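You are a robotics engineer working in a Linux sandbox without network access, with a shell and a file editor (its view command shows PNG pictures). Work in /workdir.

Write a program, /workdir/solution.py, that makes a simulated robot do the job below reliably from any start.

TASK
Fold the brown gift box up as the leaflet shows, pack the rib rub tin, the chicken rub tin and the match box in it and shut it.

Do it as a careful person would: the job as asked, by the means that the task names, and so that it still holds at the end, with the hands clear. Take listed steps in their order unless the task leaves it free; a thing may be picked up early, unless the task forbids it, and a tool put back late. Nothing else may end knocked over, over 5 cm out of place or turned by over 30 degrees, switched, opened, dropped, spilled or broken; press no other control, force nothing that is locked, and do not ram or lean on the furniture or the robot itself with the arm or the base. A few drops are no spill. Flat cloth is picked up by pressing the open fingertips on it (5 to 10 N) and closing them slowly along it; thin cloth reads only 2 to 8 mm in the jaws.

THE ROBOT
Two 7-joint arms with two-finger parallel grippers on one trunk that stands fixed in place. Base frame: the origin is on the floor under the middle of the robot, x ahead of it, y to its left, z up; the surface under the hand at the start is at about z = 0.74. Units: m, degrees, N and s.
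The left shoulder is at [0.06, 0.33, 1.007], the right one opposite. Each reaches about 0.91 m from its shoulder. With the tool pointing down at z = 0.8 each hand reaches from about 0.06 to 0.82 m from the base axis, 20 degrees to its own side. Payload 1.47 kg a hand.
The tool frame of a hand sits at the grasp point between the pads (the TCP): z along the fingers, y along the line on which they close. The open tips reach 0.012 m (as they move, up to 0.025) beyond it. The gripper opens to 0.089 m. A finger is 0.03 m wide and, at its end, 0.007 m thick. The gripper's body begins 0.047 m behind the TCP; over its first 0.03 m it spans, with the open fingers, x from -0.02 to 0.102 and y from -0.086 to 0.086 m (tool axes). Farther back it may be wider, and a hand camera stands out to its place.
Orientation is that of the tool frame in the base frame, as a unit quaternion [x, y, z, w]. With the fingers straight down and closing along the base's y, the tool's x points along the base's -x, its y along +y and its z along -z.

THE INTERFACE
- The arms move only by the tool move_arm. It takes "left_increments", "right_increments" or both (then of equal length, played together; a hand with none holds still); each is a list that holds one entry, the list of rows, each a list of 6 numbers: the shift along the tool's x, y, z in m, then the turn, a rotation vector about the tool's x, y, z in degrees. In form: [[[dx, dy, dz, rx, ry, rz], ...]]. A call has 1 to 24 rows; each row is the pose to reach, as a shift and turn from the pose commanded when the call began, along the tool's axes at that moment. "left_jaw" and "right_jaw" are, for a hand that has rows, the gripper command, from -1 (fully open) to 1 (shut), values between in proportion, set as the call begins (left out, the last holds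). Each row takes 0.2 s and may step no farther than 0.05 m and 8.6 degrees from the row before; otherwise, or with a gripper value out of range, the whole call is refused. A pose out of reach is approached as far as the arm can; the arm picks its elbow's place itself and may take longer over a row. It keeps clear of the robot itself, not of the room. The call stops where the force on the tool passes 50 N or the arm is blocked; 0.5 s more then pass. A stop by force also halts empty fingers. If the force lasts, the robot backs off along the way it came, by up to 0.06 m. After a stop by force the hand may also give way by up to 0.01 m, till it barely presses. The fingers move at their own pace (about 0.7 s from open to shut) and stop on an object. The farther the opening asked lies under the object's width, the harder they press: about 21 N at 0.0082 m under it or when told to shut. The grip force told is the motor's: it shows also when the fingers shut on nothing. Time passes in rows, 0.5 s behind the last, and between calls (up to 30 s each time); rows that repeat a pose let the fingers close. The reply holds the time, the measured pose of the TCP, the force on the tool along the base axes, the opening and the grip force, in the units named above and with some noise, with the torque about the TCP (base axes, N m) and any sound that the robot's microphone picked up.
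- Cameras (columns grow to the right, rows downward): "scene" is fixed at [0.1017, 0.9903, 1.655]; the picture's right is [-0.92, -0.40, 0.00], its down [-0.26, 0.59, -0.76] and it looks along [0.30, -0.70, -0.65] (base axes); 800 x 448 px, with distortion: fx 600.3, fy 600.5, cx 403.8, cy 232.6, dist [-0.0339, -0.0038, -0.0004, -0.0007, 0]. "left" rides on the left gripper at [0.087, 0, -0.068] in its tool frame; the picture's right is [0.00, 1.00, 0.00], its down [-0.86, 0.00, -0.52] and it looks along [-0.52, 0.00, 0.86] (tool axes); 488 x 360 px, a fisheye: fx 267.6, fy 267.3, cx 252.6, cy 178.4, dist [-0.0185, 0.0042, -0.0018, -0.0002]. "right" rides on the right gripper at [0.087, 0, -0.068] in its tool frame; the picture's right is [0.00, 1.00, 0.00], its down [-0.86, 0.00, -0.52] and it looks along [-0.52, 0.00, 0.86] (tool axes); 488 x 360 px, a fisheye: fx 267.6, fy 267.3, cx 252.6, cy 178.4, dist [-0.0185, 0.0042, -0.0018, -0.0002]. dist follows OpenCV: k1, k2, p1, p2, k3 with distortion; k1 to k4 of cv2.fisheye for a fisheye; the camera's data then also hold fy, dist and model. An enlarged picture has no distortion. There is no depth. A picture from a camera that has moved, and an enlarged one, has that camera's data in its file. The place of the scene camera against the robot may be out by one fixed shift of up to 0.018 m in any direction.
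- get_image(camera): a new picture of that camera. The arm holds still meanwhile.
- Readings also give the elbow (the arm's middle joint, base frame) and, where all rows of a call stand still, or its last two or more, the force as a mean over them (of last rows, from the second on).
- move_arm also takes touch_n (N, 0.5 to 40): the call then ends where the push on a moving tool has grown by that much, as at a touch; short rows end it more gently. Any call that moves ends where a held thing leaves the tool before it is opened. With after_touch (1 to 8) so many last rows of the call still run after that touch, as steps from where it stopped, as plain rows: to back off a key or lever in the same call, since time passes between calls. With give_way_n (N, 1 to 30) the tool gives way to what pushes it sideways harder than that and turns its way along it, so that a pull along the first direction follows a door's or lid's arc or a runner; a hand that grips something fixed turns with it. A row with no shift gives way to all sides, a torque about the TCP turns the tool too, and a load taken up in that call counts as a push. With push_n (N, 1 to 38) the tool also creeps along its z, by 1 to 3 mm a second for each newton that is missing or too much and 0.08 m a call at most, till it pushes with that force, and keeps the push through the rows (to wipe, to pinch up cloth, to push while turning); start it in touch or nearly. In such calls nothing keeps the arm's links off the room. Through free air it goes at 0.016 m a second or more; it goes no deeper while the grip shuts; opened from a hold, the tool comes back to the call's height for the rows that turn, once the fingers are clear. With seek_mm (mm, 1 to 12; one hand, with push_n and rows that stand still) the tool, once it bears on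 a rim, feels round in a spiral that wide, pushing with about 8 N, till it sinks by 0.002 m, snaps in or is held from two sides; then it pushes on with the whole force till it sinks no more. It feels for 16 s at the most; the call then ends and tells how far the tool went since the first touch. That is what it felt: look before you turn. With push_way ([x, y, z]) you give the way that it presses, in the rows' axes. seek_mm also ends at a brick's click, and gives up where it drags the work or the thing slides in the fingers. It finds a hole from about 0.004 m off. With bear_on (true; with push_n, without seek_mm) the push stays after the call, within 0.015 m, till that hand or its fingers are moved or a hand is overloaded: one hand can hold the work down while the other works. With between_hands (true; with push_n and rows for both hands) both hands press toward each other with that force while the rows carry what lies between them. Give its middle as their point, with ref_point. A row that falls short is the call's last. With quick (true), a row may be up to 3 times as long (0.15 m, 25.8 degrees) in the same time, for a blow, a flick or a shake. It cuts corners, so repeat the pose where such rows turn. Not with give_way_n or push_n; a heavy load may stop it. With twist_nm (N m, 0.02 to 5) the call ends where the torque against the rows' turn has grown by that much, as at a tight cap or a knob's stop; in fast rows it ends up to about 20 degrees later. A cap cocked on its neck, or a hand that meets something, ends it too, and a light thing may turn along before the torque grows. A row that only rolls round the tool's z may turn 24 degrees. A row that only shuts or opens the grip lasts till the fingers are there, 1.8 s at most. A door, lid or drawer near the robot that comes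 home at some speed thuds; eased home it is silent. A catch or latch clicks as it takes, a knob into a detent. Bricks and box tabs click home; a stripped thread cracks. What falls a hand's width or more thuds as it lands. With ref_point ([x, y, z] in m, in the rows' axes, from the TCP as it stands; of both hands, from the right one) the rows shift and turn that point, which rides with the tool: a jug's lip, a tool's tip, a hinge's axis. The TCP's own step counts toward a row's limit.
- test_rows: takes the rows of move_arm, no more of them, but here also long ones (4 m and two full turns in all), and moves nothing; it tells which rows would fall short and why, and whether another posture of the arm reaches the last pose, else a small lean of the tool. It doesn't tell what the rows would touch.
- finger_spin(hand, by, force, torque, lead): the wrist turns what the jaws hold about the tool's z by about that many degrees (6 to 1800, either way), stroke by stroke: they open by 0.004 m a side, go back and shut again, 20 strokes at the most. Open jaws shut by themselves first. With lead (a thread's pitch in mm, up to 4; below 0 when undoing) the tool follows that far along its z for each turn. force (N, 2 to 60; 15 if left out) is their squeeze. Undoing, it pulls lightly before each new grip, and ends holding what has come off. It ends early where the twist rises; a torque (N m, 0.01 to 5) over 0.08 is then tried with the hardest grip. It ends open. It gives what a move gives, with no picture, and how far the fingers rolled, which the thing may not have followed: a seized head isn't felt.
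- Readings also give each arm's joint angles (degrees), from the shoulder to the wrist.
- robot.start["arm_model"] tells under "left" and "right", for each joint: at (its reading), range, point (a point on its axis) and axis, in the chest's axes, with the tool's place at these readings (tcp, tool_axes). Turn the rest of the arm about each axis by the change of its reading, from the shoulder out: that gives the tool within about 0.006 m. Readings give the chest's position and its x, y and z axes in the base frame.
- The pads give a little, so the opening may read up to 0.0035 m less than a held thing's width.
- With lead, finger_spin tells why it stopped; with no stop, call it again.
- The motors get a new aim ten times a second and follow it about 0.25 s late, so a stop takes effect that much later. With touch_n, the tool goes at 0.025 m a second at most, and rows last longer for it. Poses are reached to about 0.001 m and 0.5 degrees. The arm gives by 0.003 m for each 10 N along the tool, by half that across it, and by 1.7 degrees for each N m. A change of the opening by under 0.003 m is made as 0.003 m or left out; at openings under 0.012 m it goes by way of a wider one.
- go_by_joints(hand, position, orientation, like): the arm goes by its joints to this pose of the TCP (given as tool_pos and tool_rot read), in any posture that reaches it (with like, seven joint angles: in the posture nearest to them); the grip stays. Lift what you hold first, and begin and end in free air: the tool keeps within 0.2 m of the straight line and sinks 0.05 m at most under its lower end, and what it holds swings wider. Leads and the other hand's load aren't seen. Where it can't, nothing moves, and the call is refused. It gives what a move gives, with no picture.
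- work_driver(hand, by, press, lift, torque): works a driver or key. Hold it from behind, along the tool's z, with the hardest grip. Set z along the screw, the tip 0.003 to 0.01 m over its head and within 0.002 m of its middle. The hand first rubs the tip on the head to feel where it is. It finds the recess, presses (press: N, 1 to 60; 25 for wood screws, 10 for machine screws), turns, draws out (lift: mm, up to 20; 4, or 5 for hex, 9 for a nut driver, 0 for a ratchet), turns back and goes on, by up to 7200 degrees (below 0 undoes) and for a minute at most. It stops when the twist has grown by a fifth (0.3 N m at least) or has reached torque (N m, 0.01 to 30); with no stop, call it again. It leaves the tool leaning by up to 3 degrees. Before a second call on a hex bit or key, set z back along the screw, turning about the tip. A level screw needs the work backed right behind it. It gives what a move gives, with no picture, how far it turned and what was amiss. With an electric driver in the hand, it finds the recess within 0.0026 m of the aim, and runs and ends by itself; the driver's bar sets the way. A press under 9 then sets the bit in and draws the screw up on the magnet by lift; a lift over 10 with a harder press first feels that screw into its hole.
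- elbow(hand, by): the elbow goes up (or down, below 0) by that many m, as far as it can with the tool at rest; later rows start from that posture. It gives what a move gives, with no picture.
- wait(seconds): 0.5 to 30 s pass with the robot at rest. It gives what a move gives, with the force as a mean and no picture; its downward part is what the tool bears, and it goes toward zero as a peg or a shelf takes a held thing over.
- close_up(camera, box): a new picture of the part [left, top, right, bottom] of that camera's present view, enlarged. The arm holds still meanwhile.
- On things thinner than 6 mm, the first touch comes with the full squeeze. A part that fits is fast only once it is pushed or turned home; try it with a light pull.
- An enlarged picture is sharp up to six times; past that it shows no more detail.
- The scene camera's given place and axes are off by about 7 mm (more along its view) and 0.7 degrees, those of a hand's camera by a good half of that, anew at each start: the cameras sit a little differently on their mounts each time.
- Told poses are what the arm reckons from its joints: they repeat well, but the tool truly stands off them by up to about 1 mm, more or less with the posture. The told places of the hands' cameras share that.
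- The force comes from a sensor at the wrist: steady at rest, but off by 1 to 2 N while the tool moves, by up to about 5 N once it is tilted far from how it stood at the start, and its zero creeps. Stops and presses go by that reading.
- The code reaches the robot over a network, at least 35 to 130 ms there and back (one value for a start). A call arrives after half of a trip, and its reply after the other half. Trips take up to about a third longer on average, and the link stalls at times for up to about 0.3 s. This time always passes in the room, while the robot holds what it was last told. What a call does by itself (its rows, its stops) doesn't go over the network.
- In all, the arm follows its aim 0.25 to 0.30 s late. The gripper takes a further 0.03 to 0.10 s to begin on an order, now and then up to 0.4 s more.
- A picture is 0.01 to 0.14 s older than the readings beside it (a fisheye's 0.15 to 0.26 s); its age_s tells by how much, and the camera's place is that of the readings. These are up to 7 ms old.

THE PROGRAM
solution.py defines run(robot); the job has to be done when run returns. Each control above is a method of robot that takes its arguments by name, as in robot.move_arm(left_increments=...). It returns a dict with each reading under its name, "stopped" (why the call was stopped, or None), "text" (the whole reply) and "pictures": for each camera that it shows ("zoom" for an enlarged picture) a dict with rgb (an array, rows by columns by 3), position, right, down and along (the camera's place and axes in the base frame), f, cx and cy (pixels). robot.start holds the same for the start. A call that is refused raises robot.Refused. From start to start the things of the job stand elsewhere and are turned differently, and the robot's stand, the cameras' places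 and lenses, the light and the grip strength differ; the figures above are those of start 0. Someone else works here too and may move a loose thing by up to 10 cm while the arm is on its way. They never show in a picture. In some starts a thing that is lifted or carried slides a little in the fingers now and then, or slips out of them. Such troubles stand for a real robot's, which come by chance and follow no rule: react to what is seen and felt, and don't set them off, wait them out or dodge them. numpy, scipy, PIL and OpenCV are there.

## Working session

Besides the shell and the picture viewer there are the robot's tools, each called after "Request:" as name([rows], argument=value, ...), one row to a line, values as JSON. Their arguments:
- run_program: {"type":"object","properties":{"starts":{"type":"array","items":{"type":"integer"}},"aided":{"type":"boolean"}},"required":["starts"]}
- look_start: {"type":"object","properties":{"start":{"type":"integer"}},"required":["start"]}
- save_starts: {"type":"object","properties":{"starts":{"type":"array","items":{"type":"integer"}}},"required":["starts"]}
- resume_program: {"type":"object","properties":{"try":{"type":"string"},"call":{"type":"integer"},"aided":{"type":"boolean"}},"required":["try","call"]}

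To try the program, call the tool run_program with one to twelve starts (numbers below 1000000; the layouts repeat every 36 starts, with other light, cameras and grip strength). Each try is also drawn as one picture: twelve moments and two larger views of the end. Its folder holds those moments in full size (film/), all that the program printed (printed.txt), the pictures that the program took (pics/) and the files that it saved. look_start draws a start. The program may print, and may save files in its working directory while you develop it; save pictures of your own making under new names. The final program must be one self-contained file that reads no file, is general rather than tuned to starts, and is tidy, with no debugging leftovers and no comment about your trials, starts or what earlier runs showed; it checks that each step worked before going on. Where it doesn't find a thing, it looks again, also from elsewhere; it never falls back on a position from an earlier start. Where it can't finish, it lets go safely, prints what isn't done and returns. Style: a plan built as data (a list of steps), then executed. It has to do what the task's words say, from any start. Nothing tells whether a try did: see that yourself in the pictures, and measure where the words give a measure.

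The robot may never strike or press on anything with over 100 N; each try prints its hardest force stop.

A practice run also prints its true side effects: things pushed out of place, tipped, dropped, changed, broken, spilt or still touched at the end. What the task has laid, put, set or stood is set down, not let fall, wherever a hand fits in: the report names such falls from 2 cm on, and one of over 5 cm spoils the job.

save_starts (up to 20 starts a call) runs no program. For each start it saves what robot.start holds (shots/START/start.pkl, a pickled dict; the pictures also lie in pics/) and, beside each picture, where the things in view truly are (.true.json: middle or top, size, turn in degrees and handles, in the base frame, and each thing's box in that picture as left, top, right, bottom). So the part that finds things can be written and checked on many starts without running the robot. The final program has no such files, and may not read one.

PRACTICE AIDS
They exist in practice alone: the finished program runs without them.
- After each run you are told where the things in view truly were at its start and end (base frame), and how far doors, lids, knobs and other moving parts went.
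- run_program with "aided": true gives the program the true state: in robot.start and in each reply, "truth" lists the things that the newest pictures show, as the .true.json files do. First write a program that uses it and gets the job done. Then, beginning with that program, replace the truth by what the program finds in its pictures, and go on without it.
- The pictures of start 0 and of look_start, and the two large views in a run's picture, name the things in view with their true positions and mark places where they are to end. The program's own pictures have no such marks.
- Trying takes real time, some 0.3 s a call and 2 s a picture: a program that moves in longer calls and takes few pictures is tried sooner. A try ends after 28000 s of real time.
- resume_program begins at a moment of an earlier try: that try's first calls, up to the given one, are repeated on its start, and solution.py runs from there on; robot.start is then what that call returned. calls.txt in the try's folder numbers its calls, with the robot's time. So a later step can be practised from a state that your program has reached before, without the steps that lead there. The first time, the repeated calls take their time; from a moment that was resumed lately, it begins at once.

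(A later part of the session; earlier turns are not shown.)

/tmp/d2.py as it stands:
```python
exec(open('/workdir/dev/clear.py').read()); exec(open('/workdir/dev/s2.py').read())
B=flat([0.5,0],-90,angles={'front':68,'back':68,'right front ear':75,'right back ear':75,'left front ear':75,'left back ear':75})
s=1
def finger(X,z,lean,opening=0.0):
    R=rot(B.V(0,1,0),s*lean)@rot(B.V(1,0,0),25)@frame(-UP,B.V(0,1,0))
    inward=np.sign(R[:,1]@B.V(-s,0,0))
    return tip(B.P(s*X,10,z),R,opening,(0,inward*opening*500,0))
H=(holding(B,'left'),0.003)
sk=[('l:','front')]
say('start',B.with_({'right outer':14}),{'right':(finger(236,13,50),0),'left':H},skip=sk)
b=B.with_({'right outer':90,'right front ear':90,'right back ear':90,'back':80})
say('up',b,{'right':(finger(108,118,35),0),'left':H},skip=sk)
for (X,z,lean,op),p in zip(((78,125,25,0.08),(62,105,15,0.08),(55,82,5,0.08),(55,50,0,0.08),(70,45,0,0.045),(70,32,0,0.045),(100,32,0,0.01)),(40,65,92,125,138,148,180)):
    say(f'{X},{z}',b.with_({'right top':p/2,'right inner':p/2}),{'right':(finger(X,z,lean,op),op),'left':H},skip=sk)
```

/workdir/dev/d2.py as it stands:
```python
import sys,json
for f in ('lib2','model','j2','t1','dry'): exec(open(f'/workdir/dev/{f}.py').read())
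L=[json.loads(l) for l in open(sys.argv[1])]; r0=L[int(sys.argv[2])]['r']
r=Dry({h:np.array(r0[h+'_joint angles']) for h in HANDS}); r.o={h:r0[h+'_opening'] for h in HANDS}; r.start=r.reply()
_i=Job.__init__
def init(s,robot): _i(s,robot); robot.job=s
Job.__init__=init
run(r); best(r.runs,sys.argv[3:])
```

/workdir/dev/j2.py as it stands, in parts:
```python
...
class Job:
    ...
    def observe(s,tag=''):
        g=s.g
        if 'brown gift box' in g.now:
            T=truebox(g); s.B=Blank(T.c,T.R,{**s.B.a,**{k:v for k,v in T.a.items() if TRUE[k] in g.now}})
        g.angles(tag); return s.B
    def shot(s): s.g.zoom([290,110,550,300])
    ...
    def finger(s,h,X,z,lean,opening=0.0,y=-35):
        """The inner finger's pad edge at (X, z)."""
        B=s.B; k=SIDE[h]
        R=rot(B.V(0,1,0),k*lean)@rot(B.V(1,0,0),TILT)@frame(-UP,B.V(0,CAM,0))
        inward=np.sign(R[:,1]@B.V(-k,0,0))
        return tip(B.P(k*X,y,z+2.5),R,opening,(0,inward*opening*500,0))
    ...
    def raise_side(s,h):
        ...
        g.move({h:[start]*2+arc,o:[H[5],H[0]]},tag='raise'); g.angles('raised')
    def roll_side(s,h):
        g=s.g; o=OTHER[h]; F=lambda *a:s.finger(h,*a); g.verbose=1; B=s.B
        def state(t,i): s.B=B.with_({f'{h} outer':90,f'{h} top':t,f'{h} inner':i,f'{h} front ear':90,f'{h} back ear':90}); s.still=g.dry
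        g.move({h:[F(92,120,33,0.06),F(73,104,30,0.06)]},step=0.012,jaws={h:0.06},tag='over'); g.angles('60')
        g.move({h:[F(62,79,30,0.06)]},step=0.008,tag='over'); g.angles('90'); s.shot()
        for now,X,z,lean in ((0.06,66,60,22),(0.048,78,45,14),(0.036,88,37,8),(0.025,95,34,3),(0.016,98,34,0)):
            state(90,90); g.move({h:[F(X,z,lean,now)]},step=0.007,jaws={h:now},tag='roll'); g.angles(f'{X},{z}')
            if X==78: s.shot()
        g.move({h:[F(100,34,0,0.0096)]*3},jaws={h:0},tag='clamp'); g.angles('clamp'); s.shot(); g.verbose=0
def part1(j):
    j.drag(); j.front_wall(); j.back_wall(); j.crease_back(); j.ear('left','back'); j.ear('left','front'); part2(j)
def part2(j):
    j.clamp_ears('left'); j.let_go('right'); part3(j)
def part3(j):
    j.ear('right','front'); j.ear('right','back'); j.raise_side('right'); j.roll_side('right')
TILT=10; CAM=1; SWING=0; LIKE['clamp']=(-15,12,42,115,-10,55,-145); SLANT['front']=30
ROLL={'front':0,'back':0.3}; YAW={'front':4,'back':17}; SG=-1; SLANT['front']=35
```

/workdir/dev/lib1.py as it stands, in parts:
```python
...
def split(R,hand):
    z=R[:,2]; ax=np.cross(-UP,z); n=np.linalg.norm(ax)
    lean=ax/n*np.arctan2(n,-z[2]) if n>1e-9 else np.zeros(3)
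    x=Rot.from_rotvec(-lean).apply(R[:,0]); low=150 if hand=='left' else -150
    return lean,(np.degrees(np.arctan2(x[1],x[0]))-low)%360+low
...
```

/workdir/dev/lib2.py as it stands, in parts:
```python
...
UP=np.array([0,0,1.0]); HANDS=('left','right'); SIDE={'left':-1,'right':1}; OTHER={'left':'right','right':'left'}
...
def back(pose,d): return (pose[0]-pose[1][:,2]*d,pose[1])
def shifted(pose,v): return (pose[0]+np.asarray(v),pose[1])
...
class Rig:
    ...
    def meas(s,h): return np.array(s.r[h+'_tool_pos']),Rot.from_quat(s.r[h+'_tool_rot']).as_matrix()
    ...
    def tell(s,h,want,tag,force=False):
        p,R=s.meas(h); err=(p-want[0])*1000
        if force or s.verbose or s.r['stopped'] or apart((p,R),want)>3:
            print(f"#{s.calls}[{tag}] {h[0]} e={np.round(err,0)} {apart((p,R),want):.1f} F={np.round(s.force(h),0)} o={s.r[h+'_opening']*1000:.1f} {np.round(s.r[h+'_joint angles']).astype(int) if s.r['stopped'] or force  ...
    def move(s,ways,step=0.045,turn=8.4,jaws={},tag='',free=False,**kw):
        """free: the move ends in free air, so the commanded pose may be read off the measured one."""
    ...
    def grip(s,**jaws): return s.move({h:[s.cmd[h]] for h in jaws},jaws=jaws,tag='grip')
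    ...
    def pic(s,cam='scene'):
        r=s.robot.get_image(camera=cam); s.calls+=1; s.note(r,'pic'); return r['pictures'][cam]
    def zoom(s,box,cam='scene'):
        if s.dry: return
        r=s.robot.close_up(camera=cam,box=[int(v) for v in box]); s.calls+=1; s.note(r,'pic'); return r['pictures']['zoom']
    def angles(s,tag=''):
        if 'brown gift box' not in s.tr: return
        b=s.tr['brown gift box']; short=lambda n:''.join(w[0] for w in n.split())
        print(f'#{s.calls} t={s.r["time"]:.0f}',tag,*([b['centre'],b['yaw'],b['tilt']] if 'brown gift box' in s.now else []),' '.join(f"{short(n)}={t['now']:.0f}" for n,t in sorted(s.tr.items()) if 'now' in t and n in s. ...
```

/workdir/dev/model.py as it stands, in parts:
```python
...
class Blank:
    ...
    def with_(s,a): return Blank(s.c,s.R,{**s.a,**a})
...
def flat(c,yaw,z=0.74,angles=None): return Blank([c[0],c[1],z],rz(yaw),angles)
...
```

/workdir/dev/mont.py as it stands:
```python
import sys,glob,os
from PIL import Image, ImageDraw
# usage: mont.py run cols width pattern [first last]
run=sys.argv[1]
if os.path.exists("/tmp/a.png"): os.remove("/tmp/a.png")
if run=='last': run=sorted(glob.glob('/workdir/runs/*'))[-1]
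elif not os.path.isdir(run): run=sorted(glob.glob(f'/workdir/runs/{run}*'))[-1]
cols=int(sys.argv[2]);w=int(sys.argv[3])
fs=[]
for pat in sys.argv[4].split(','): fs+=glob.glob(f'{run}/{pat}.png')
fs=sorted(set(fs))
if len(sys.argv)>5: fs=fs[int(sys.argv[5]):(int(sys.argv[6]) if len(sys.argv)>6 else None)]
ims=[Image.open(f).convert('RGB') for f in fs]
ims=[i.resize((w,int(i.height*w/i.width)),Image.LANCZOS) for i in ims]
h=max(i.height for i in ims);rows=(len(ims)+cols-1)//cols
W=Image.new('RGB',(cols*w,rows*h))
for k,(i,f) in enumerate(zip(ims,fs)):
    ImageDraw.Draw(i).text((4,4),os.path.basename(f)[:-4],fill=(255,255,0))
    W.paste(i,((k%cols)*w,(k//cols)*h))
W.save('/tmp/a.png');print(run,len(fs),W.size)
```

Request:
resume_program(try="runs/025_start12", call=67, aided=true)

```text
start 12: the program ran to its end; ended at 176 s after 23 calls; force stops 0; side effects: rub box left front ear is still touched; rub box left back ear is still touched; rub box right side is still touched; rub box right inner is still touched; picture: runs/026_start12/film.png
truly, at the start (base frame, m): brown gift box middle [0.487, -0.042, 0.741], turned -94.0 degrees; rib rub tin middle [0.479, -0.463, 0.748], turned 100.0 degrees; brown gift box inside top [0.491, -0.043, 0.743], turned -94.0 degrees; chicken rub tin middle [0.592, -0.363, 0.748], turned 80.0 degrees; match box middle [0.486, 0.392, 0.748], turned 79.0 degrees; brown gift box left outer wall middle [0.498, 0.102, 0.741], turned to 0.0 degrees (shut 90.0, open 0.0); brown gift box left front ear middle [0.396, 0.1, 0.741], turned to -0.0 degrees (shut 90.0, open 0.0); brown gift box left wall top middle [0.501, 0.142, 0.741], turned to 0.0 degrees (shut 90.0, open 0.0); brown gift box left inner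 wall middle [0.504, 0.181, 0.741], turned to 0.0 degrees (shut 90.0, open 0.0); brown gift box left back ear middle [0.599, 0.084, 0.741], turned to 0.0 degrees (shut 90.0, open 0.0); brown gift box front wall middle [0.384, -0.034, 0.741], turned to 0.0 degrees (shut 90.0, open 0.0); brown gift box back wall middle [0.59, -0.05, 0.741], turned to -0.0 degrees (shut 90.0, open 0.0); brown gift box right inner wall middle [0.47, -0.266, 0.741], turned to 0.0 degrees (shut 90.0, open 0.0); brown gift box right front ear middle [0.375, -0.169, 0.741], turned to -0.0 degrees (shut 90.0, open 0.0); brown gift box left lid wing middle [0.701, 0.066, 0.741], turned to 0.0 degrees (shut 90.0, open 0.0); brown gift box right wall top middle [0.473, -0.227, 0.741], turned to 0.0 degrees (shut 90.0, open 0.0)
truly, at the end (base frame, m): brown gift box middle [0.531, -0.007, 0.742], turned -89.0 degrees; rib rub tin middle [0.479, -0.463, 0.748], turned 100.0 degrees; brown gift box inside top [0.535, -0.007, 0.743], turned -89.0 degrees; chicken rub tin middle [0.592, -0.363, 0.748], turned 80.0 degrees; match box middle [0.485, 0.405, 0.748], turned 79.0 degrees; brown gift box right front ear middle [0.497, -0.113, 0.777], turned to 89.6 degrees (shut 90.0, open 0.0); brown gift box left back ear middle [0.566, 0.101, 0.778], turned to 87.1 degrees (shut 90.0, open 0.0); brown gift box right wall top middle [0.533, -0.112, 0.814], turned to 96.2 degrees (shut 90.0, open 0.0); brown gift box left front ear middle [0.492, 0.099, 0.777], turned to 87.0 degrees (shut 90.0, open 0.0); brown gift box right inner wall middle [0.533, -0.098, 0.78], turned to 66.8 degrees (shut 90.0, open 0.0); brown gift box right outer wall middle [0.533, -0.115, 0.778], turned to 89.3 degrees (shut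 90.0, open 0.0); brown gift box left outer wall middle [0.528, 0.138, 0.742], turned to 0.4 degrees (shut 90.0, open 0.0); brown gift box right back ear middle [0.571, -0.111, 0.778], turned to 89.5 degrees (shut 90.0, open 0.0); brown gift box left wall top middle [0.527, 0.178, 0.742], turned to 0.5 degrees (shut 90.0, open 0.0); brown gift box front wall middle [0.464, -0.008, 0.778], turned to 89.5 degrees (shut 90.0, open 0.0); brown gift box left inner wall middle [0.526, 0.217, 0.743], turned to 0.3 degrees (shut 90.0, open 0.0)
truly, parts that move: brown gift box left outer wall turns from 90 (shut) to 0 (open) degrees: 0 at the start, 0 to 9.7 on the way, 0.4 at the end; brown gift box left front ear turns from 90 (shut) to 0 (open) degrees: -0 at the start, -0 to 90.9 on the way, 87 at the end; brown gift box left wall top turns from 90 (shut) to 0 (open) degrees: 0 at the start, 0 to 0.5 on the way, 0.5 at the end; brown gift box left inner wall turns from 90 (shut) to 0 (open) degrees: 0 at the start, 0 to 0.3 on the way, 0.3 at the end; brown gift box left back ear turns from 90 (shut) to 0 (open) degrees: 0 at the start, 0 to 90.7 on the way, 87.1 at the end; brown gift box front wall turns from 90 (shut) to 0 (open) degrees: 0 at the start, 0 to 92 on the way, 89.5 at the end; brown gift box back wall turns from 90 (shut) to 0 (open) degrees: -0 at the start, -0 to 90.7 on the way, 88.6 at the end; brown gift box right inner wall turns from 90 (shut) to 0 (open) degrees: 0 at the start, 0 to 66.8 on the way, 66.8 at the end
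#3[ear] r e=[0. 0. 0.] 0.2 F=[ 1.  0. -1.] o=0.0 [ 26  29 -17 125  82  63 -58]
#3 t=138 ear in [0.528, -0.003, 0.742] -91.0 0 bw=89 fw=90 lbe=90 lfe=91 rbe=-2 rfe=167
#4 t=141 ear [0.53, -0.003, 0.742] -89.0 0 bw=89 fw=90 lbe=90 lfe=90 l=3
#7[ear] r e=[-1.  0.  0.] 0.2 F=[-1.  0.  0.] o=0.0 [  7  35   2 119 100  56 134]
#7 t=151 ear in [0.534, -0.003, 0.742] -87.0 0 bw=89 lbe=90 lfe=90 rbe=163 rfe=86
#8 t=154 ear [0.532, -0.003, 0.742] -88.0 0 bw=89 fw=90 lbe=90 lfe=89 l=3
#10 t=160 rolled [0.531, -0.001, 0.761] -89.0 10 bw=89 fw=90 lbe=90 lfe=90 low=10 l=3
#12 t=165 raised [0.531, -0.002, 0.742] -89.0 0 bw=89 lbe=90 lfe=90 rfe=89 riw=6 row=85 rwt=6
#13[over] r e=[-0. -0.  0.] 0.3 F=[-0. -2.  2.] o=59.5 
#13 t=166 60 [0.53, -0.001, 0.742] -90.0 0 lbe=91 lfe=91 rbe=90 rfe=90 riw=14 row=90 rwt=38
#14[over] r e=[ 0. -1.  1.] 0.1 F=[ 1. -2.  2.] o=59.5 
#14 t=168 90 [0.529, -0.002, 0.742] -90.0 0 fw=90 lbe=90 lfe=91 rbe=90 rfe=90 riw=12 row=90 rwt=73
#16[roll] r e=[1. 0. 1.] 0.5 F=[0. 1. 2.] o=60.1 
#16 t=169 66,60 [0.53, -0.002, 0.742] -90.0 0 fw=90 lbe=90 lfe=90 rbe=90 rfe=90 riw=13 row=89 rwt=98
#17[roll] r e=[0. 0. 1.] 0.4 F=[1. 3. 2.] o=48.8 
#17 t=170 78,45 [0.53, -0.004, 0.742] -89.0 0 fw=90 lbe=89 lfe=89 rbe=90 rfe=90 riw=39 row=89 rwt=98
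#19[roll] r e=[1. 0. 1.] 0.4 F=[0. 2. 3.] o=36.0 
#19 t=172 88,37 [0.53, -0.005, 0.741] -89.0 0 fw=90 lbe=88 lfe=88 rbe=90 rfe=90 riw=59 row=89 rwt=98
#20[roll] r e=[1. 3. 2.] 0.5 F=[1. 4. 4.] o=26.0 
#20 t=173 95,34 [0.531, -0.006, 0.742] -89.0 0 fw=90 lbe=88 lfe=88 rbe=90 rfe=90 riw=64 row=89 rwt=98
#21[roll] r e=[1. 2. 2.] 0.7 F=[2. 5. 3.] o=21.2 
#21 t=175 98,34 [0.531, -0.007, 0.742] -89.0 0 fw=90 lbe=87 lfe=87 rbe=90 rfe=90 riw=65 row=89 rwt=98
#22[clamp] r e=[1. 1. 2.] 0.8 F=[1. 2. 4.] o=20.8 
#22 t=176 clamp [0.531, -0.007, 0.742] -89.0 0 fw=90 lbe=87 lfe=87 rbe=90 rfe=90 riw=67 row=89 rwt=96
```

```bash
cd /workdir; tail -3 runs/026_start12/calls.txt; cat > dev/t1.py <<'E'
def run(robot):
    j=Job(robot); g=j.g; j.B=flat([0.531,-0.003],-89,angles={'front':90,'back':90,'left front ear':90,'left back ear':90}); h='right'; g.verbose=1
    F=lambda *a:j.finger(h,*a)
    def say(t): g.angles(t); print('   grip',g.r['right_grip_force'])
    g.move({h:[F(80,34,0,0.036)]*2},jaws={h:0.036},tag='open'); say('open')
    g.move({h:[F(76,8,0,0.036)]},step=0.01,tag='deep'); say('deep')
    for o in (0.03,0.024,0.018,0.012):
        g.move({h:[F(110-o*1000,8,0,o)]*2},jaws={h:o},tag='clamp'); say(o)
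    g.move({h:[F(100,8,0,0.0096)]*3},jaws={h:0},tag='clamp'); say('shut'); g.zoom([330,150,490,260])
    if g.r['right_opening']>0.012:
        for dx,dz in ((10,0),(20,0),(30,0),(30,6),(40,6),(0,0)):
            g.move({h:[F(100+dx,8+dz,0,0.0096)]*2},step=0.005,tag='pull'); say((dx,dz))
    g.move({h:[F(80,8,0,0.036)]*2},jaws={h:0.05},tag='open'); say('open'); g.pic('right')
E
cat dev/lib2.py dev/model.py dev/j2.py dev/t1.py > solution.py
```

```text
88 174.8 s move_arm
89 176.1 s move_arm
90 176.2 s close_up
```

Request:
resume_program(try="runs/026_start12", call=89, aided=true)

```text
start 12: the program ran to its end; ended at 187 s after 10 calls; force stops 0; side effects: rub box left front ear is still touched; rub box left back ear is still touched; rub box right roll is still touched; picture: runs/027_start12/film.png
truly, at the start (base frame, m): brown gift box middle [0.487, -0.042, 0.741], turned -94.0 degrees; rib rub tin middle [0.479, -0.463, 0.748], turned 100.0 degrees; brown gift box inside top [0.491, -0.043, 0.743], turned -94.0 degrees; chicken rub tin middle [0.592, -0.363, 0.748], turned 80.0 degrees; match box middle [0.486, 0.392, 0.748], turned 79.0 degrees; brown gift box left outer wall middle [0.498, 0.102, 0.741], turned to 0.0 degrees (shut 90.0, open 0.0); brown gift box left front ear middle [0.396, 0.1, 0.741], turned to -0.0 degrees (shut 90.0, open 0.0); brown gift box left wall top middle [0.501, 0.142, 0.741], turned to 0.0 degrees (shut 90.0, open 0.0); brown gift box left inner wall middle [0.504, 0.181, 0.741], turned to 0.0 degrees (shut 90.0, open 0.0); brown gift box left back ear middle [0.599, 0.084, 0.741], turned to 0.0 degrees (shut 90.0, open 0.0); brown gift box front wall middle [0.384, -0.034, 0.741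], turned to 0.0 degrees (shut 90.0, open 0.0); brown gift box back wall middle [0.59, -0.05, 0.741], turned to -0.0 degrees (shut 90.0, open 0.0); brown gift box right inner wall middle [0.47, -0.266, 0.741], turned to 0.0 degrees (shut 90.0, open 0.0); brown gift box right front ear middle [0.375, -0.169, 0.741], turned to -0.0 degrees (shut 90.0, open 0.0); brown gift box left lid wing middle [0.701, 0.066, 0.741], turned to 0.0 degrees (shut 90.0, open 0.0); brown gift box right wall top middle [0.473, -0.227, 0.741], turned to 0.0 degrees (shut 90.0, open 0.0)
truly, at the end (base frame, m): brown gift box middle [0.532, -0.002, 0.742], turned -88.0 degrees; rib rub tin middle [0.479, -0.463, 0.748], turned 100.0 degrees; brown gift box inside top [0.536, -0.002, 0.743], turned -88.0 degrees; chicken rub tin middle [0.592, -0.363, 0.748], turned 80.0 degrees; match box middle [0.485, 0.405, 0.748], turned 79.0 degrees; brown gift box left back ear middle [0.567, 0.104, 0.778], turned to 89.6 degrees (shut 90.0, open 0.0); brown gift box left front ear middle [0.493, 0.102, 0.777], turned to 89.5 degrees (shut 90.0, open 0.0); brown gift box right inner wall middle [0.535, -0.104, 0.78], turned to 100.8 degrees (shut 90.0, open 0.0); brown gift box right outer wall middle [0.535, -0.111, 0.778], turned to 89.7 degrees (shut 90.0, open 0.0); brown gift box left outer wall middle [0.528, 0.143, 0.742], turned to 0.4 degrees (shut 90.0, open 0.0); brown gift box right wall top middle [0.535, -0.107, 0.815], turned to 78.6 degrees (shut 90.0, open 0.0); brown gift box right back ear middle [0.573, -0.106, 0.778], turned to 89.6 degrees (shut 90.0, open 0.0); brown gift box left wall top middle [0.527, 0.183, 0.742], turned to 0.5 degrees (shut 90.0, open 0.0); brown gift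 box front wall middle [0.465, -0.004, 0.778], turned to 89.2 degrees (shut 90.0, open 0.0); brown gift box left inner wall middle [0.526, 0.222, 0.743], turned to 0.3 degrees (shut 90.0, open 0.0); brown gift box back wall middle [0.6, 0.0, 0.778], turned to 88.2 degrees (shut 90.0, open 0.0)
truly, parts that move: brown gift box left outer wall turns from 90 (shut) to 0 (open) degrees: 0 at the start, 0 to 9.7 on the way, 0.4 at the end; brown gift box left front ear turns from 90 (shut) to 0 (open) degrees: -0 at the start, -0 to 90.9 on the way, 89.5 at the end; brown gift box left wall top turns from 90 (shut) to 0 (open) degrees: 0 at the start, 0 to 0.5 on the way, 0.5 at the end; brown gift box left inner wall turns from 90 (shut) to 0 (open) degrees: 0 at the start, 0 to 0.3 on the way, 0.3 at the end; brown gift box left back ear turns from 90 (shut) to 0 (open) degrees: 0 at the start, 0 to 90.7 on the way, 89.6 at the end; brown gift box front wall turns from 90 (shut) to 0 (open) degrees: 0 at the start, 0 to 90.9 on the way, 89.2 at the end; brown gift box back wall turns from 90 (shut) to 0 (open) degrees: -0 at the start, -0 to 89.9 on the way, 88.2 at the end; brown gift box right inner wall turns from 90 (shut) to 0 (open) degrees: 0 at the start, 0 to 109.8 on the way, 100.8 at the end
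#1[open] r e=[-1. -1. -2.] 0.7 F=[-0.  1.  2.] o=35.6 
#1 t=177 open [0.532, -0.004, 0.741] -89.0 0 bw=88 fw=89 lbe=88 lfe=88 rbe=90 rfe=90 riw=58 row=89 rwt=96
   grip 0.8
#2[deep] r e=[-1. -2. -2.] 0.7 F=[-0.  0.  1.] o=35.6 
#2 t=178 deep [0.532, -0.004, 0.741] -88.0 0 bw=88 fw=89 lbe=89 lfe=89 rbe=90 rfe=90 riw=63 row=89 rwt=98
   grip 0.7
#3[clamp] r e=[-1. -1. -2.] 0.6 F=[0. 2. 0.] o=31.2 
#3 t=180 0.03 [0.532, -0.004, 0.742] -88.0 0 bw=88 fw=89 lbe=89 lfe=89 rbe=90 rfe=90 riw=64 row=89 rwt=98
   grip 2.8
#4[clamp] r e=[-1. -3. -1.] 0.7 F=[0. 1. 2.] o=23.7 [ 20  19   8 132 -20  22  44]in row 2 (right hand): the held thing left the tool; the commanded pose is no
#4 t=182 0.024 [0.532, -0.003, 0.742] -88.0 0 bw=88 fw=89 lbe=89 lfe=89 rbe=90 rfe=90 riw=95 row=89 rwt=76
   grip 0.0
#5[clamp] r e=[ 0. -0. -1.] 0.3 F=[-0.  1.  0.] o=19.6 
#5 t=183 0.018 [0.533, -0.003, 0.742] -88.0 0 bw=88 fw=89 lbe=89 lfe=89 rbe=90 rfe=90 riw=96 row=89 rwt=75
   grip 4.5
#6[clamp] r e=[-0. -0. -1.] 0.4 F=[-1. -0.  0.] o=11.6 
#6 t=184 0.012 [0.533, -0.003, 0.742] -88.0 0 bw=88 fw=89 lbe=89 lfe=89 rbe=90 rfe=90 riw=109 row=90 rwt=69
   grip 8.2
#7[clamp] r e=[-0.  0. -1.] 0.6 F=[-1. -1.  0.] o=9.6 
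#7 t=185 shut [0.533, -0.002, 0.742] -88.0 0 bw=88 fw=89 lbe=90 lfe=89 rbe=90 rfe=90 riw=110 row=90 rwt=70
   grip 19.7
#9[open] r e=[ 1. -0. -0.] 0.1 F=[ 0. -0.  0.] o=50.1 
#9 t=187 open [0.532, -0.002, 0.742] -88.0 0 bw=88 fw=89 lbe=90 lfe=90 rbe=90 rfe=90 riw=101 row=90 rwt=78
   grip 0.1
```

```bash
cd /workdir; python3 - <<'E'
import json
for i,l in enumerate(open('/workdir/runs/027_start12/log.jsonl')):
    e=json.loads(l); t=e['r'].get('text','')
    x=[s for s in t.split('\n') if not s.startswith(('left_','right_','time','chest','left joints','right joints','stops so'))]
    print(i,e['tag'],x)
E
ls runs/027_start12/pics | tail -5; python3 dev/mont.py 027 2 700 'pics/1[3-9]*'
```

```text
0 start []
1 open []
2 deep []
3 clamp []
4 clamp ['stopped in row 2 (right hand): the held thing left the tool; the commanded pose is now the measured one']
5 clamp []
6 clamp []
7 clamp []
8 pic ['4.06 times; it has an f, cx and cy of its own']
9 open []
10 pic ['taken']
128_zoom.json
128_zoom.png
130_right.json
130_right.png
/workdir/runs/027_start12 1 (1400, 516)
```

View /tmp/a.png

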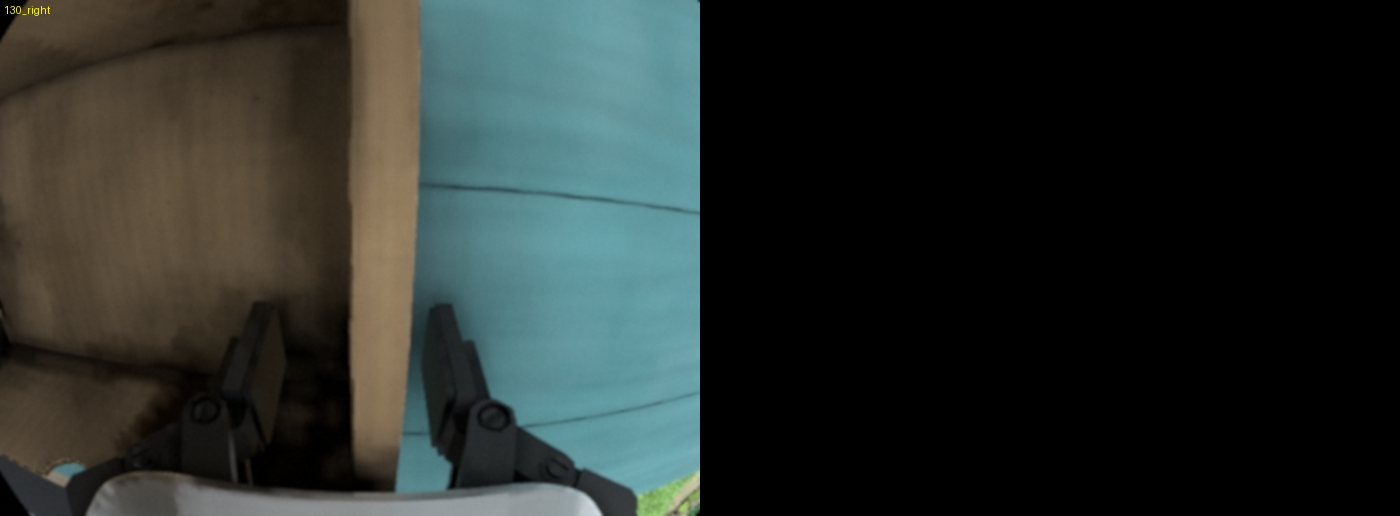

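```bash
cd /workdir; tail -3 runs/027_start12/calls.txt; python3 - <<'E'
s=open('/workdir/dev/j2.py').read()
old=s[s.index("    def roll_side(s,h):"):s.index("def part1(j):")]
new='''    def roll_side(s,h):
        g=s.g; F=lambda *a:s.finger(h,*a); B=s.B; s.still=False
        g.move({h:[F(92,120,33,0.06),F(73,104,30,0.06),F(62,79,30,0.06),F(64,58,20,0.06),F(66,45,12,0.06)]},step=0.012,jaws={h:0.06},tag='over'); g.angles('over')
        g.move({h:[F(74,36,5,0.04),F(74,8,0,0.04)]},step=0.01,jaws={h:0.04},tag='deep'); g.angles('deep')
        for o in (0.03,0.02):
            g.move({h:[F(111-o*1000,8,0,o)]},jaws={h:o},tag='squeeze',free=True); g.angles(o)
        g.move({h:[F(100,8,0,0.0096)]*3},jaws={h:0},tag='clamp'); g.tell(h,g.cmd[h],'clamp',True); g.angles('clamp')
        s.B=B.with_({f'{h} outer':90,f'{h} top':90,f'{h} inner':90,f'{h} front ear':90,f'{h} back ear':90}); s.still=True
    def seat(s,h):
        g=s.g; F=lambda *a:s.finger(h,*a); g.verbose=1
        g.move({h:[F(70,14,0,0.07)]},jaws={h:0.07},tag='open',free=True); g.angles('open')
        g.move({h:[F(70,14,0,0.07)]*8},push_n=15,push_way=-UP,tag='seat'); g.angles('seat'); print('   tcp z',g.meas(h)[0][2]-0.74)
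        g.move({h:[F(70,35,0,0.07)]},tag='up',free=True); g.angles('seated'); g.verbose=0
    def hold_side(s,h):
        g=s.g; g.move({h:[s.finger(h,100,32,0,0.0096,-30)]*2},jaws={h:0},tag='hold side'); s.observe('holding')
    def unclamp(s,h):
        g=s.g; g.grip(**{h:0.03}); P=back(g.cmd[h],0.1); g.move({h:[P,shifted(P,[0,-SIDE[h]*0.1,0.04])]},free=True,tag='let go'); s.observe('unclamped')
'''
s=s.replace(old,new)
open('/workdir/dev/j2.py','w').write(s)
E
cat > dev/t1.py <<'E'
def run(robot):
    j=Job(robot); g=j.g; j.B=flat([0.532,-0.002],-88,angles={'front':90,'back':90,'left front ear':90,'left back ear':90,'right front ear':90,'right back ear':90,'right outer':90,'right top':90,'right inner':90})
    j.seat('right'); j.hold_side('right'); j.unclamp('left'); j.shot(); j.raise_side('left'); j.roll_side('left'); j.seat('left'); j.shot()
E
cd /tmp; python3 /workdir/dev/d2.py /workdir/runs/027_start12/log.jsonl 9 | grep -v '^#' | cut -c1-200; cd /workdir; cat dev/lib2.py dev/model.py dev/j2.py dev/t1.py > solution.py
```

```text
97 185.5 s close_up
98 187.1 s move_arm
99 187.2 s get_image
    1 open         r[19, 19, 8, 132, -19, 21, 41] l:link~left back ear=1 r:body~right outer=2 r:body~front=2 r:body~right top=2 r:body~right inner=2
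    3 seat         r[19, 19, 8, 132, -19, 21, 41] l:link~left back ear=1 r:body~right outer=2 r:body~front=2 r:body~right top=2 r:body~right inner=2
   tcp z 0.03478441666476573
    4 up           r[18, 16, 10, 132, -17, 24, 39] l:link~left back ear=1 l:link~left front ear=3 r:cam~right wing=4 l:block~left wing=4 l:block~lid=5
    5 hold side    r[17, 16, 10, 131, -16, 25, 39] r:link~right top=-3 r:link~right inner=-3 r:link~right outer=-3 r:cam~right wing=0 l:link~left back ear=1
    7 let go       l[-23, 8, 40, 120, -6, 54, -159] r:link~right top=-3 r:link~right inner=-3 r:link~right outer=-3 r:cam~right wing=0 r:cam~lid=1
   10 side         l[-11, 1, -10, 136, 58, 66, -50] r:link~right top=-3 r:link~right inner=-3 r:link~right outer=-3 r:cam~right wing=0 r:cam~lid=1
   12 roll         l[-11, 21, -8, 134, 70, 59, -70] r[3, 15, 21, 136, 5, 17, 17] r:link~right top=-5 r:link~right outer=-5 r:link~right inner=-3 r:cam~lid=-0 r:cam~right wing=0
   13 under        l[-6, 20, -3, 137, 78, 53, -69] r:link~right top=-3 r:link~right inner=-3 r:link~right outer=-3 r:cam~right wing=0 r:cam~lid=1
   16 raise        l[10, 0, 9, 140, 62, 32, -28] r[18, 16, 9, 131, -16, 25, 38] 
   19 over         l[30, 13, -1, 137, 19, 16, 14] 
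   20 deep         l[44, 19, -13, 132, -3, 21, 37] l:tip+~table=8 l:tip-~table=8
   21 squeeze      l[44, 19, -13, 132, -3, 21, 36] l:tip+~table=8 l:tip-~table=8
   22 squeeze      l[43, 19, -13, 133, -3, 21, 36] l:tip+~table=8 l:tip-~table=8
   23 clamp        l[43, 19, -14, 133, -3, 21, 35] 
   24 open         l[43, 19, -13, 133, -3, 21, 35] r:link~right top=-3 r:link~right inner=-3 r:link~right outer=-3 r:cam~right wing=0 r:cam~lid=1
   26 seat         l[43, 19, -13, 133, -3, 21, 35] r:link~right top=-3 r:link~right inner=-3 r:link~right outer=-3 r:cam~right wing=0 r:cam~lid=1
   tcp z 0.0347844992553582
   27 up           l[43, 16, -14, 133, -4, 24, 36] r:link~right top=-3 r:link~right inner=-3 r:link~right outer=-3 r:cam~right wing=0 r:cam~lid=1
```

Request:
resume_program(try="runs/027_start12", call=98, aided=true)

```text
start 12: the program ran to its end; ended at 218 s after 20 calls; force stops 0; side effects: rub box right side is still touched; rub box right inner is still touched; picture: runs/028_start12/film.png
truly, at the start (base frame, m): brown gift box middle [0.487, -0.042, 0.741], turned -94.0 degrees; rib rub tin middle [0.479, -0.463, 0.748], turned 100.0 degrees; brown gift box inside top [0.491, -0.043, 0.743], turned -94.0 degrees; chicken rub tin middle [0.592, -0.363, 0.748], turned 80.0 degrees; match box middle [0.486, 0.392, 0.748], turned 79.0 degrees; brown gift box left outer wall middle [0.498, 0.102, 0.741], turned to 0.0 degrees (shut 90.0, open 0.0); brown gift box left front ear middle [0.396, 0.1, 0.741], turned to -0.0 degrees (shut 90.0, open 0.0); brown gift box left wall top middle [0.501, 0.142, 0.741], turned to 0.0 degrees (shut 90.0, open 0.0); brown gift box left inner wall middle [0.504, 0.181, 0.741], turned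 to 0.0 degrees (shut 90.0, open 0.0); brown gift box left back ear middle [0.599, 0.084, 0.741], turned to 0.0 degrees (shut 90.0, open 0.0); brown gift box front wall middle [0.384, -0.034, 0.741], turned to 0.0 degrees (shut 90.0, open 0.0); brown gift box back wall middle [0.59, -0.05, 0.741], turned to -0.0 degrees (shut 90.0, open 0.0); brown gift box right inner wall middle [0.47, -0.266, 0.741], turned to 0.0 degrees (shut 90.0, open 0.0); brown gift box right front ear middle [0.375, -0.169, 0.741], turned to -0.0 degrees (shut 90.0, open 0.0); brown gift box left lid wing middle [0.701, 0.066, 0.741], turned to 0.0 degrees (shut 90.0, open 0.0); brown gift box right wall top middle [0.473, -0.227, 0.741], turned to 0.0 degrees (shut 90.0, open 0.0)
truly, at the end (base frame, m): brown gift box middle [0.53, -0.001, 0.742], turned -88.0 degrees; rib rub tin middle [0.479, -0.463, 0.748], turned 100.0 degrees; brown gift box inside top [0.534, -0.001, 0.743], turned -88.0 degrees; chicken rub tin middle [0.592, -0.363, 0.748], turned 80.0 degrees; match box middle [0.485, 0.401, 0.748], turned 79.0 degrees; brown gift box left front ear middle [0.489, 0.11, 0.777], turned to 74.3 degrees (shut 90.0, open 0.0); brown gift box right wall top middle [0.534, -0.106, 0.815], turned to 86.3 degrees (shut 90.0, open 0.0); brown gift box right inner wall middle [0.534, -0.103, 0.779], turned to 94.1 degrees (shut 90.0, open 0.0); brown gift box right outer wall middle [0.534, -0.11, 0.778], turned to 89.7 degrees (shut 90.0, open 0.0); brown gift box right back ear middle [0.572, -0.105, 0.778], turned to 89.6 degrees (shut 90.0, open 0.0); brown gift box left outer wall middle [0.525, 0.144, 0.742], turned to 0.0 degrees (shut 90.0, open 0.0); brown gift box left back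 ear middle [0.565, 0.116, 0.778], turned to 69.4 degrees (shut 90.0, open 0.0); brown gift box left wall top middle [0.523, 0.183, 0.743], turned to 30.2 degrees (shut 90.0, open 0.0); brown gift box front wall middle [0.464, -0.004, 0.778], turned to 90.3 degrees (shut 90.0, open 0.0); brown gift box left inner wall middle [0.522, 0.217, 0.763], turned to -0.8 degrees (shut 90.0, open 0.0); brown gift box right lid wing middle [0.603, -0.123, 0.88], turned to 1.1 degrees (shut 90.0, open 0.0)
truly, parts that move: brown gift box left outer wall turns from 90 (shut) to 0 (open) degrees: 0 at the start, -0.1 to 0.4 on the way, 0 at the end; brown gift box left front ear turns from 90 (shut) to 0 (open) degrees: -0 at the start, -0 to 90 on the way, 74.3 at the end; brown gift box left wall top turns from 90 (shut) to 0 (open) degrees: 0 at the start, 0 to 30.2 on the way, 30.2 at the end; brown gift box left inner wall turns from 90 (shut) to 0 (open) degrees: 0 at the start, -0.8 to 0.3 on the way, -0.8 at the end; brown gift box left back ear turns from 90 (shut) to 0 (open) degrees: 0 at the start, 0 to 89.8 on the way, 69.4 at the end; brown gift box front wall turns from 90 (shut) to 0 (open) degrees: 0 at the start, 0 to 91.1 on the way, 90.3 at the end; brown gift box back wall turns from 90 (shut) to 0 (open) degrees: -0 at the start, -0 to 88.5 on the way, 87.9 at the end; brown gift box right inner wall turns from 90 (shut) to 0 (open) degrees: 0 at the start, 0 to 109.8 on the way, 94.1 at the end
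#1[open] r e=[-0.  1.  1.] 0.3 F=[ 0. -0.  0.] o=69.9 
#1 t=188 open [0.532, -0.002, 0.742] -89.0 0 bw=88 fw=89 lbe=90 lfe=90 rbe=90 riw=100 row=90 rwt=79
#2[seat] r e=[ 0.  1. -2.] 0.4 F=[-5. -1. 15.] o=69.9 
   >> 2 seat ['heard: click, click']
#2 t=191 seat [0.532, -0.002, 0.741] -88.0 0 bw=88 fw=89 lbe=90 lfe=90 rbe=90 riw=93 row=90 rwt=86
   tcp z 0.03310000000000002
#3[up] r e=[-1. -1. -2.] 0.3 F=[0. 0. 0.] o=69.9 
#3 t=192 seated [0.532, -0.002, 0.741] -89.0 0 bw=88 fw=89 lbe=90 lfe=90 rbe=90 riw=93 row=90 rwt=86
#4 t=193 holding [0.532, -0.002, 0.742] -89.0 0 bw=88 fw=89 lbe=90 lfe=90 rbe=90 riw=94 row=90 rwt=86
#6 t=196 unclamped [0.53, -0.001, 0.742] -88.0 0 bw=88 fw=89 lbe=70 lfe=74 l=3 rbe=90 riw=94 row=90 rwt=86
#9 t=201 rolled [0.529, -0.004, 0.762] -88.0 11 bw=88 fw=89 l=3 rbe=90 riw=94 row=90 rwt=86
#11 t=205 raised [0.53, -0.001, 0.742] -88.0 0 bw=88 fw=89 lbe=70 lfe=74 rbe=90 riw=94 row=90 rwt=86
#12 t=208 over [0.53, -0.001, 0.742] -88.0 0 fw=89 lbe=70 lfe=74 lwt=30 rbe=90 riw=94 row=90 rwt=86
#13 t=210 deep [0.53, -0.001, 0.742] -88.0 0 fw=89 lbe=70 lfe=80 lwt=30 rbe=90 riw=94 row=90 rwt=86
#14 t=211 0.03 [0.53, -0.001, 0.742] -88.0 0 fw=89 lbe=70 lfe=83 lwt=30 rbe=90 riw=94 row=90 rwt=86
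#15 t=212 0.02 [0.53, -0.001, 0.742] -88.0 0 fw=89 lbe=70 lfe=83 lwt=30 rbe=90 riw=94 row=90 rwt=86
#16[clamp] l e=[ 0. -0.  0.] 0.1 F=[ 0. -1. -0.] o=2.9 [ 28  18   1 133 -14  21  44]
#16 t=214 clamp [0.53, -0.001, 0.742] -88.0 0 fw=89 lbe=69 lfe=90 lwt=30 rbe=90 riw=94 row=90 rwt=86
#17[open] l e=[-0. -0. -0.] 0.2 F=[ 0. -1. -0.] o=69.6 
#17 t=215 open [0.53, -0.001, 0.742] -88.0 0 fw=89 lbe=69 lfe=74 lwt=30 rbe=90 riw=94 row=90 rwt=86
#18[seat] l e=[ 2. -1. -6.] 0.5 F=[-2.  2. 12.] o=69.6 
#18 t=217 seat [0.531, -0.002, 0.742] -88.0 0 fw=91 lbe=69 lfe=74 lwt=30 rbe=90 riw=94 row=90 rwt=86
   tcp z 0.02870000000000006
#19[up] l e=[-1.  0. -4.] 0.2 F=[ 0. -0. -1.] o=69.6 
#19 t=218 seated [0.53, -0.001, 0.742] -88.0 0 fw=90 lbe=69 lfe=74 lwt=30 rbe=90 riw=94 row=90 rwt=86
```

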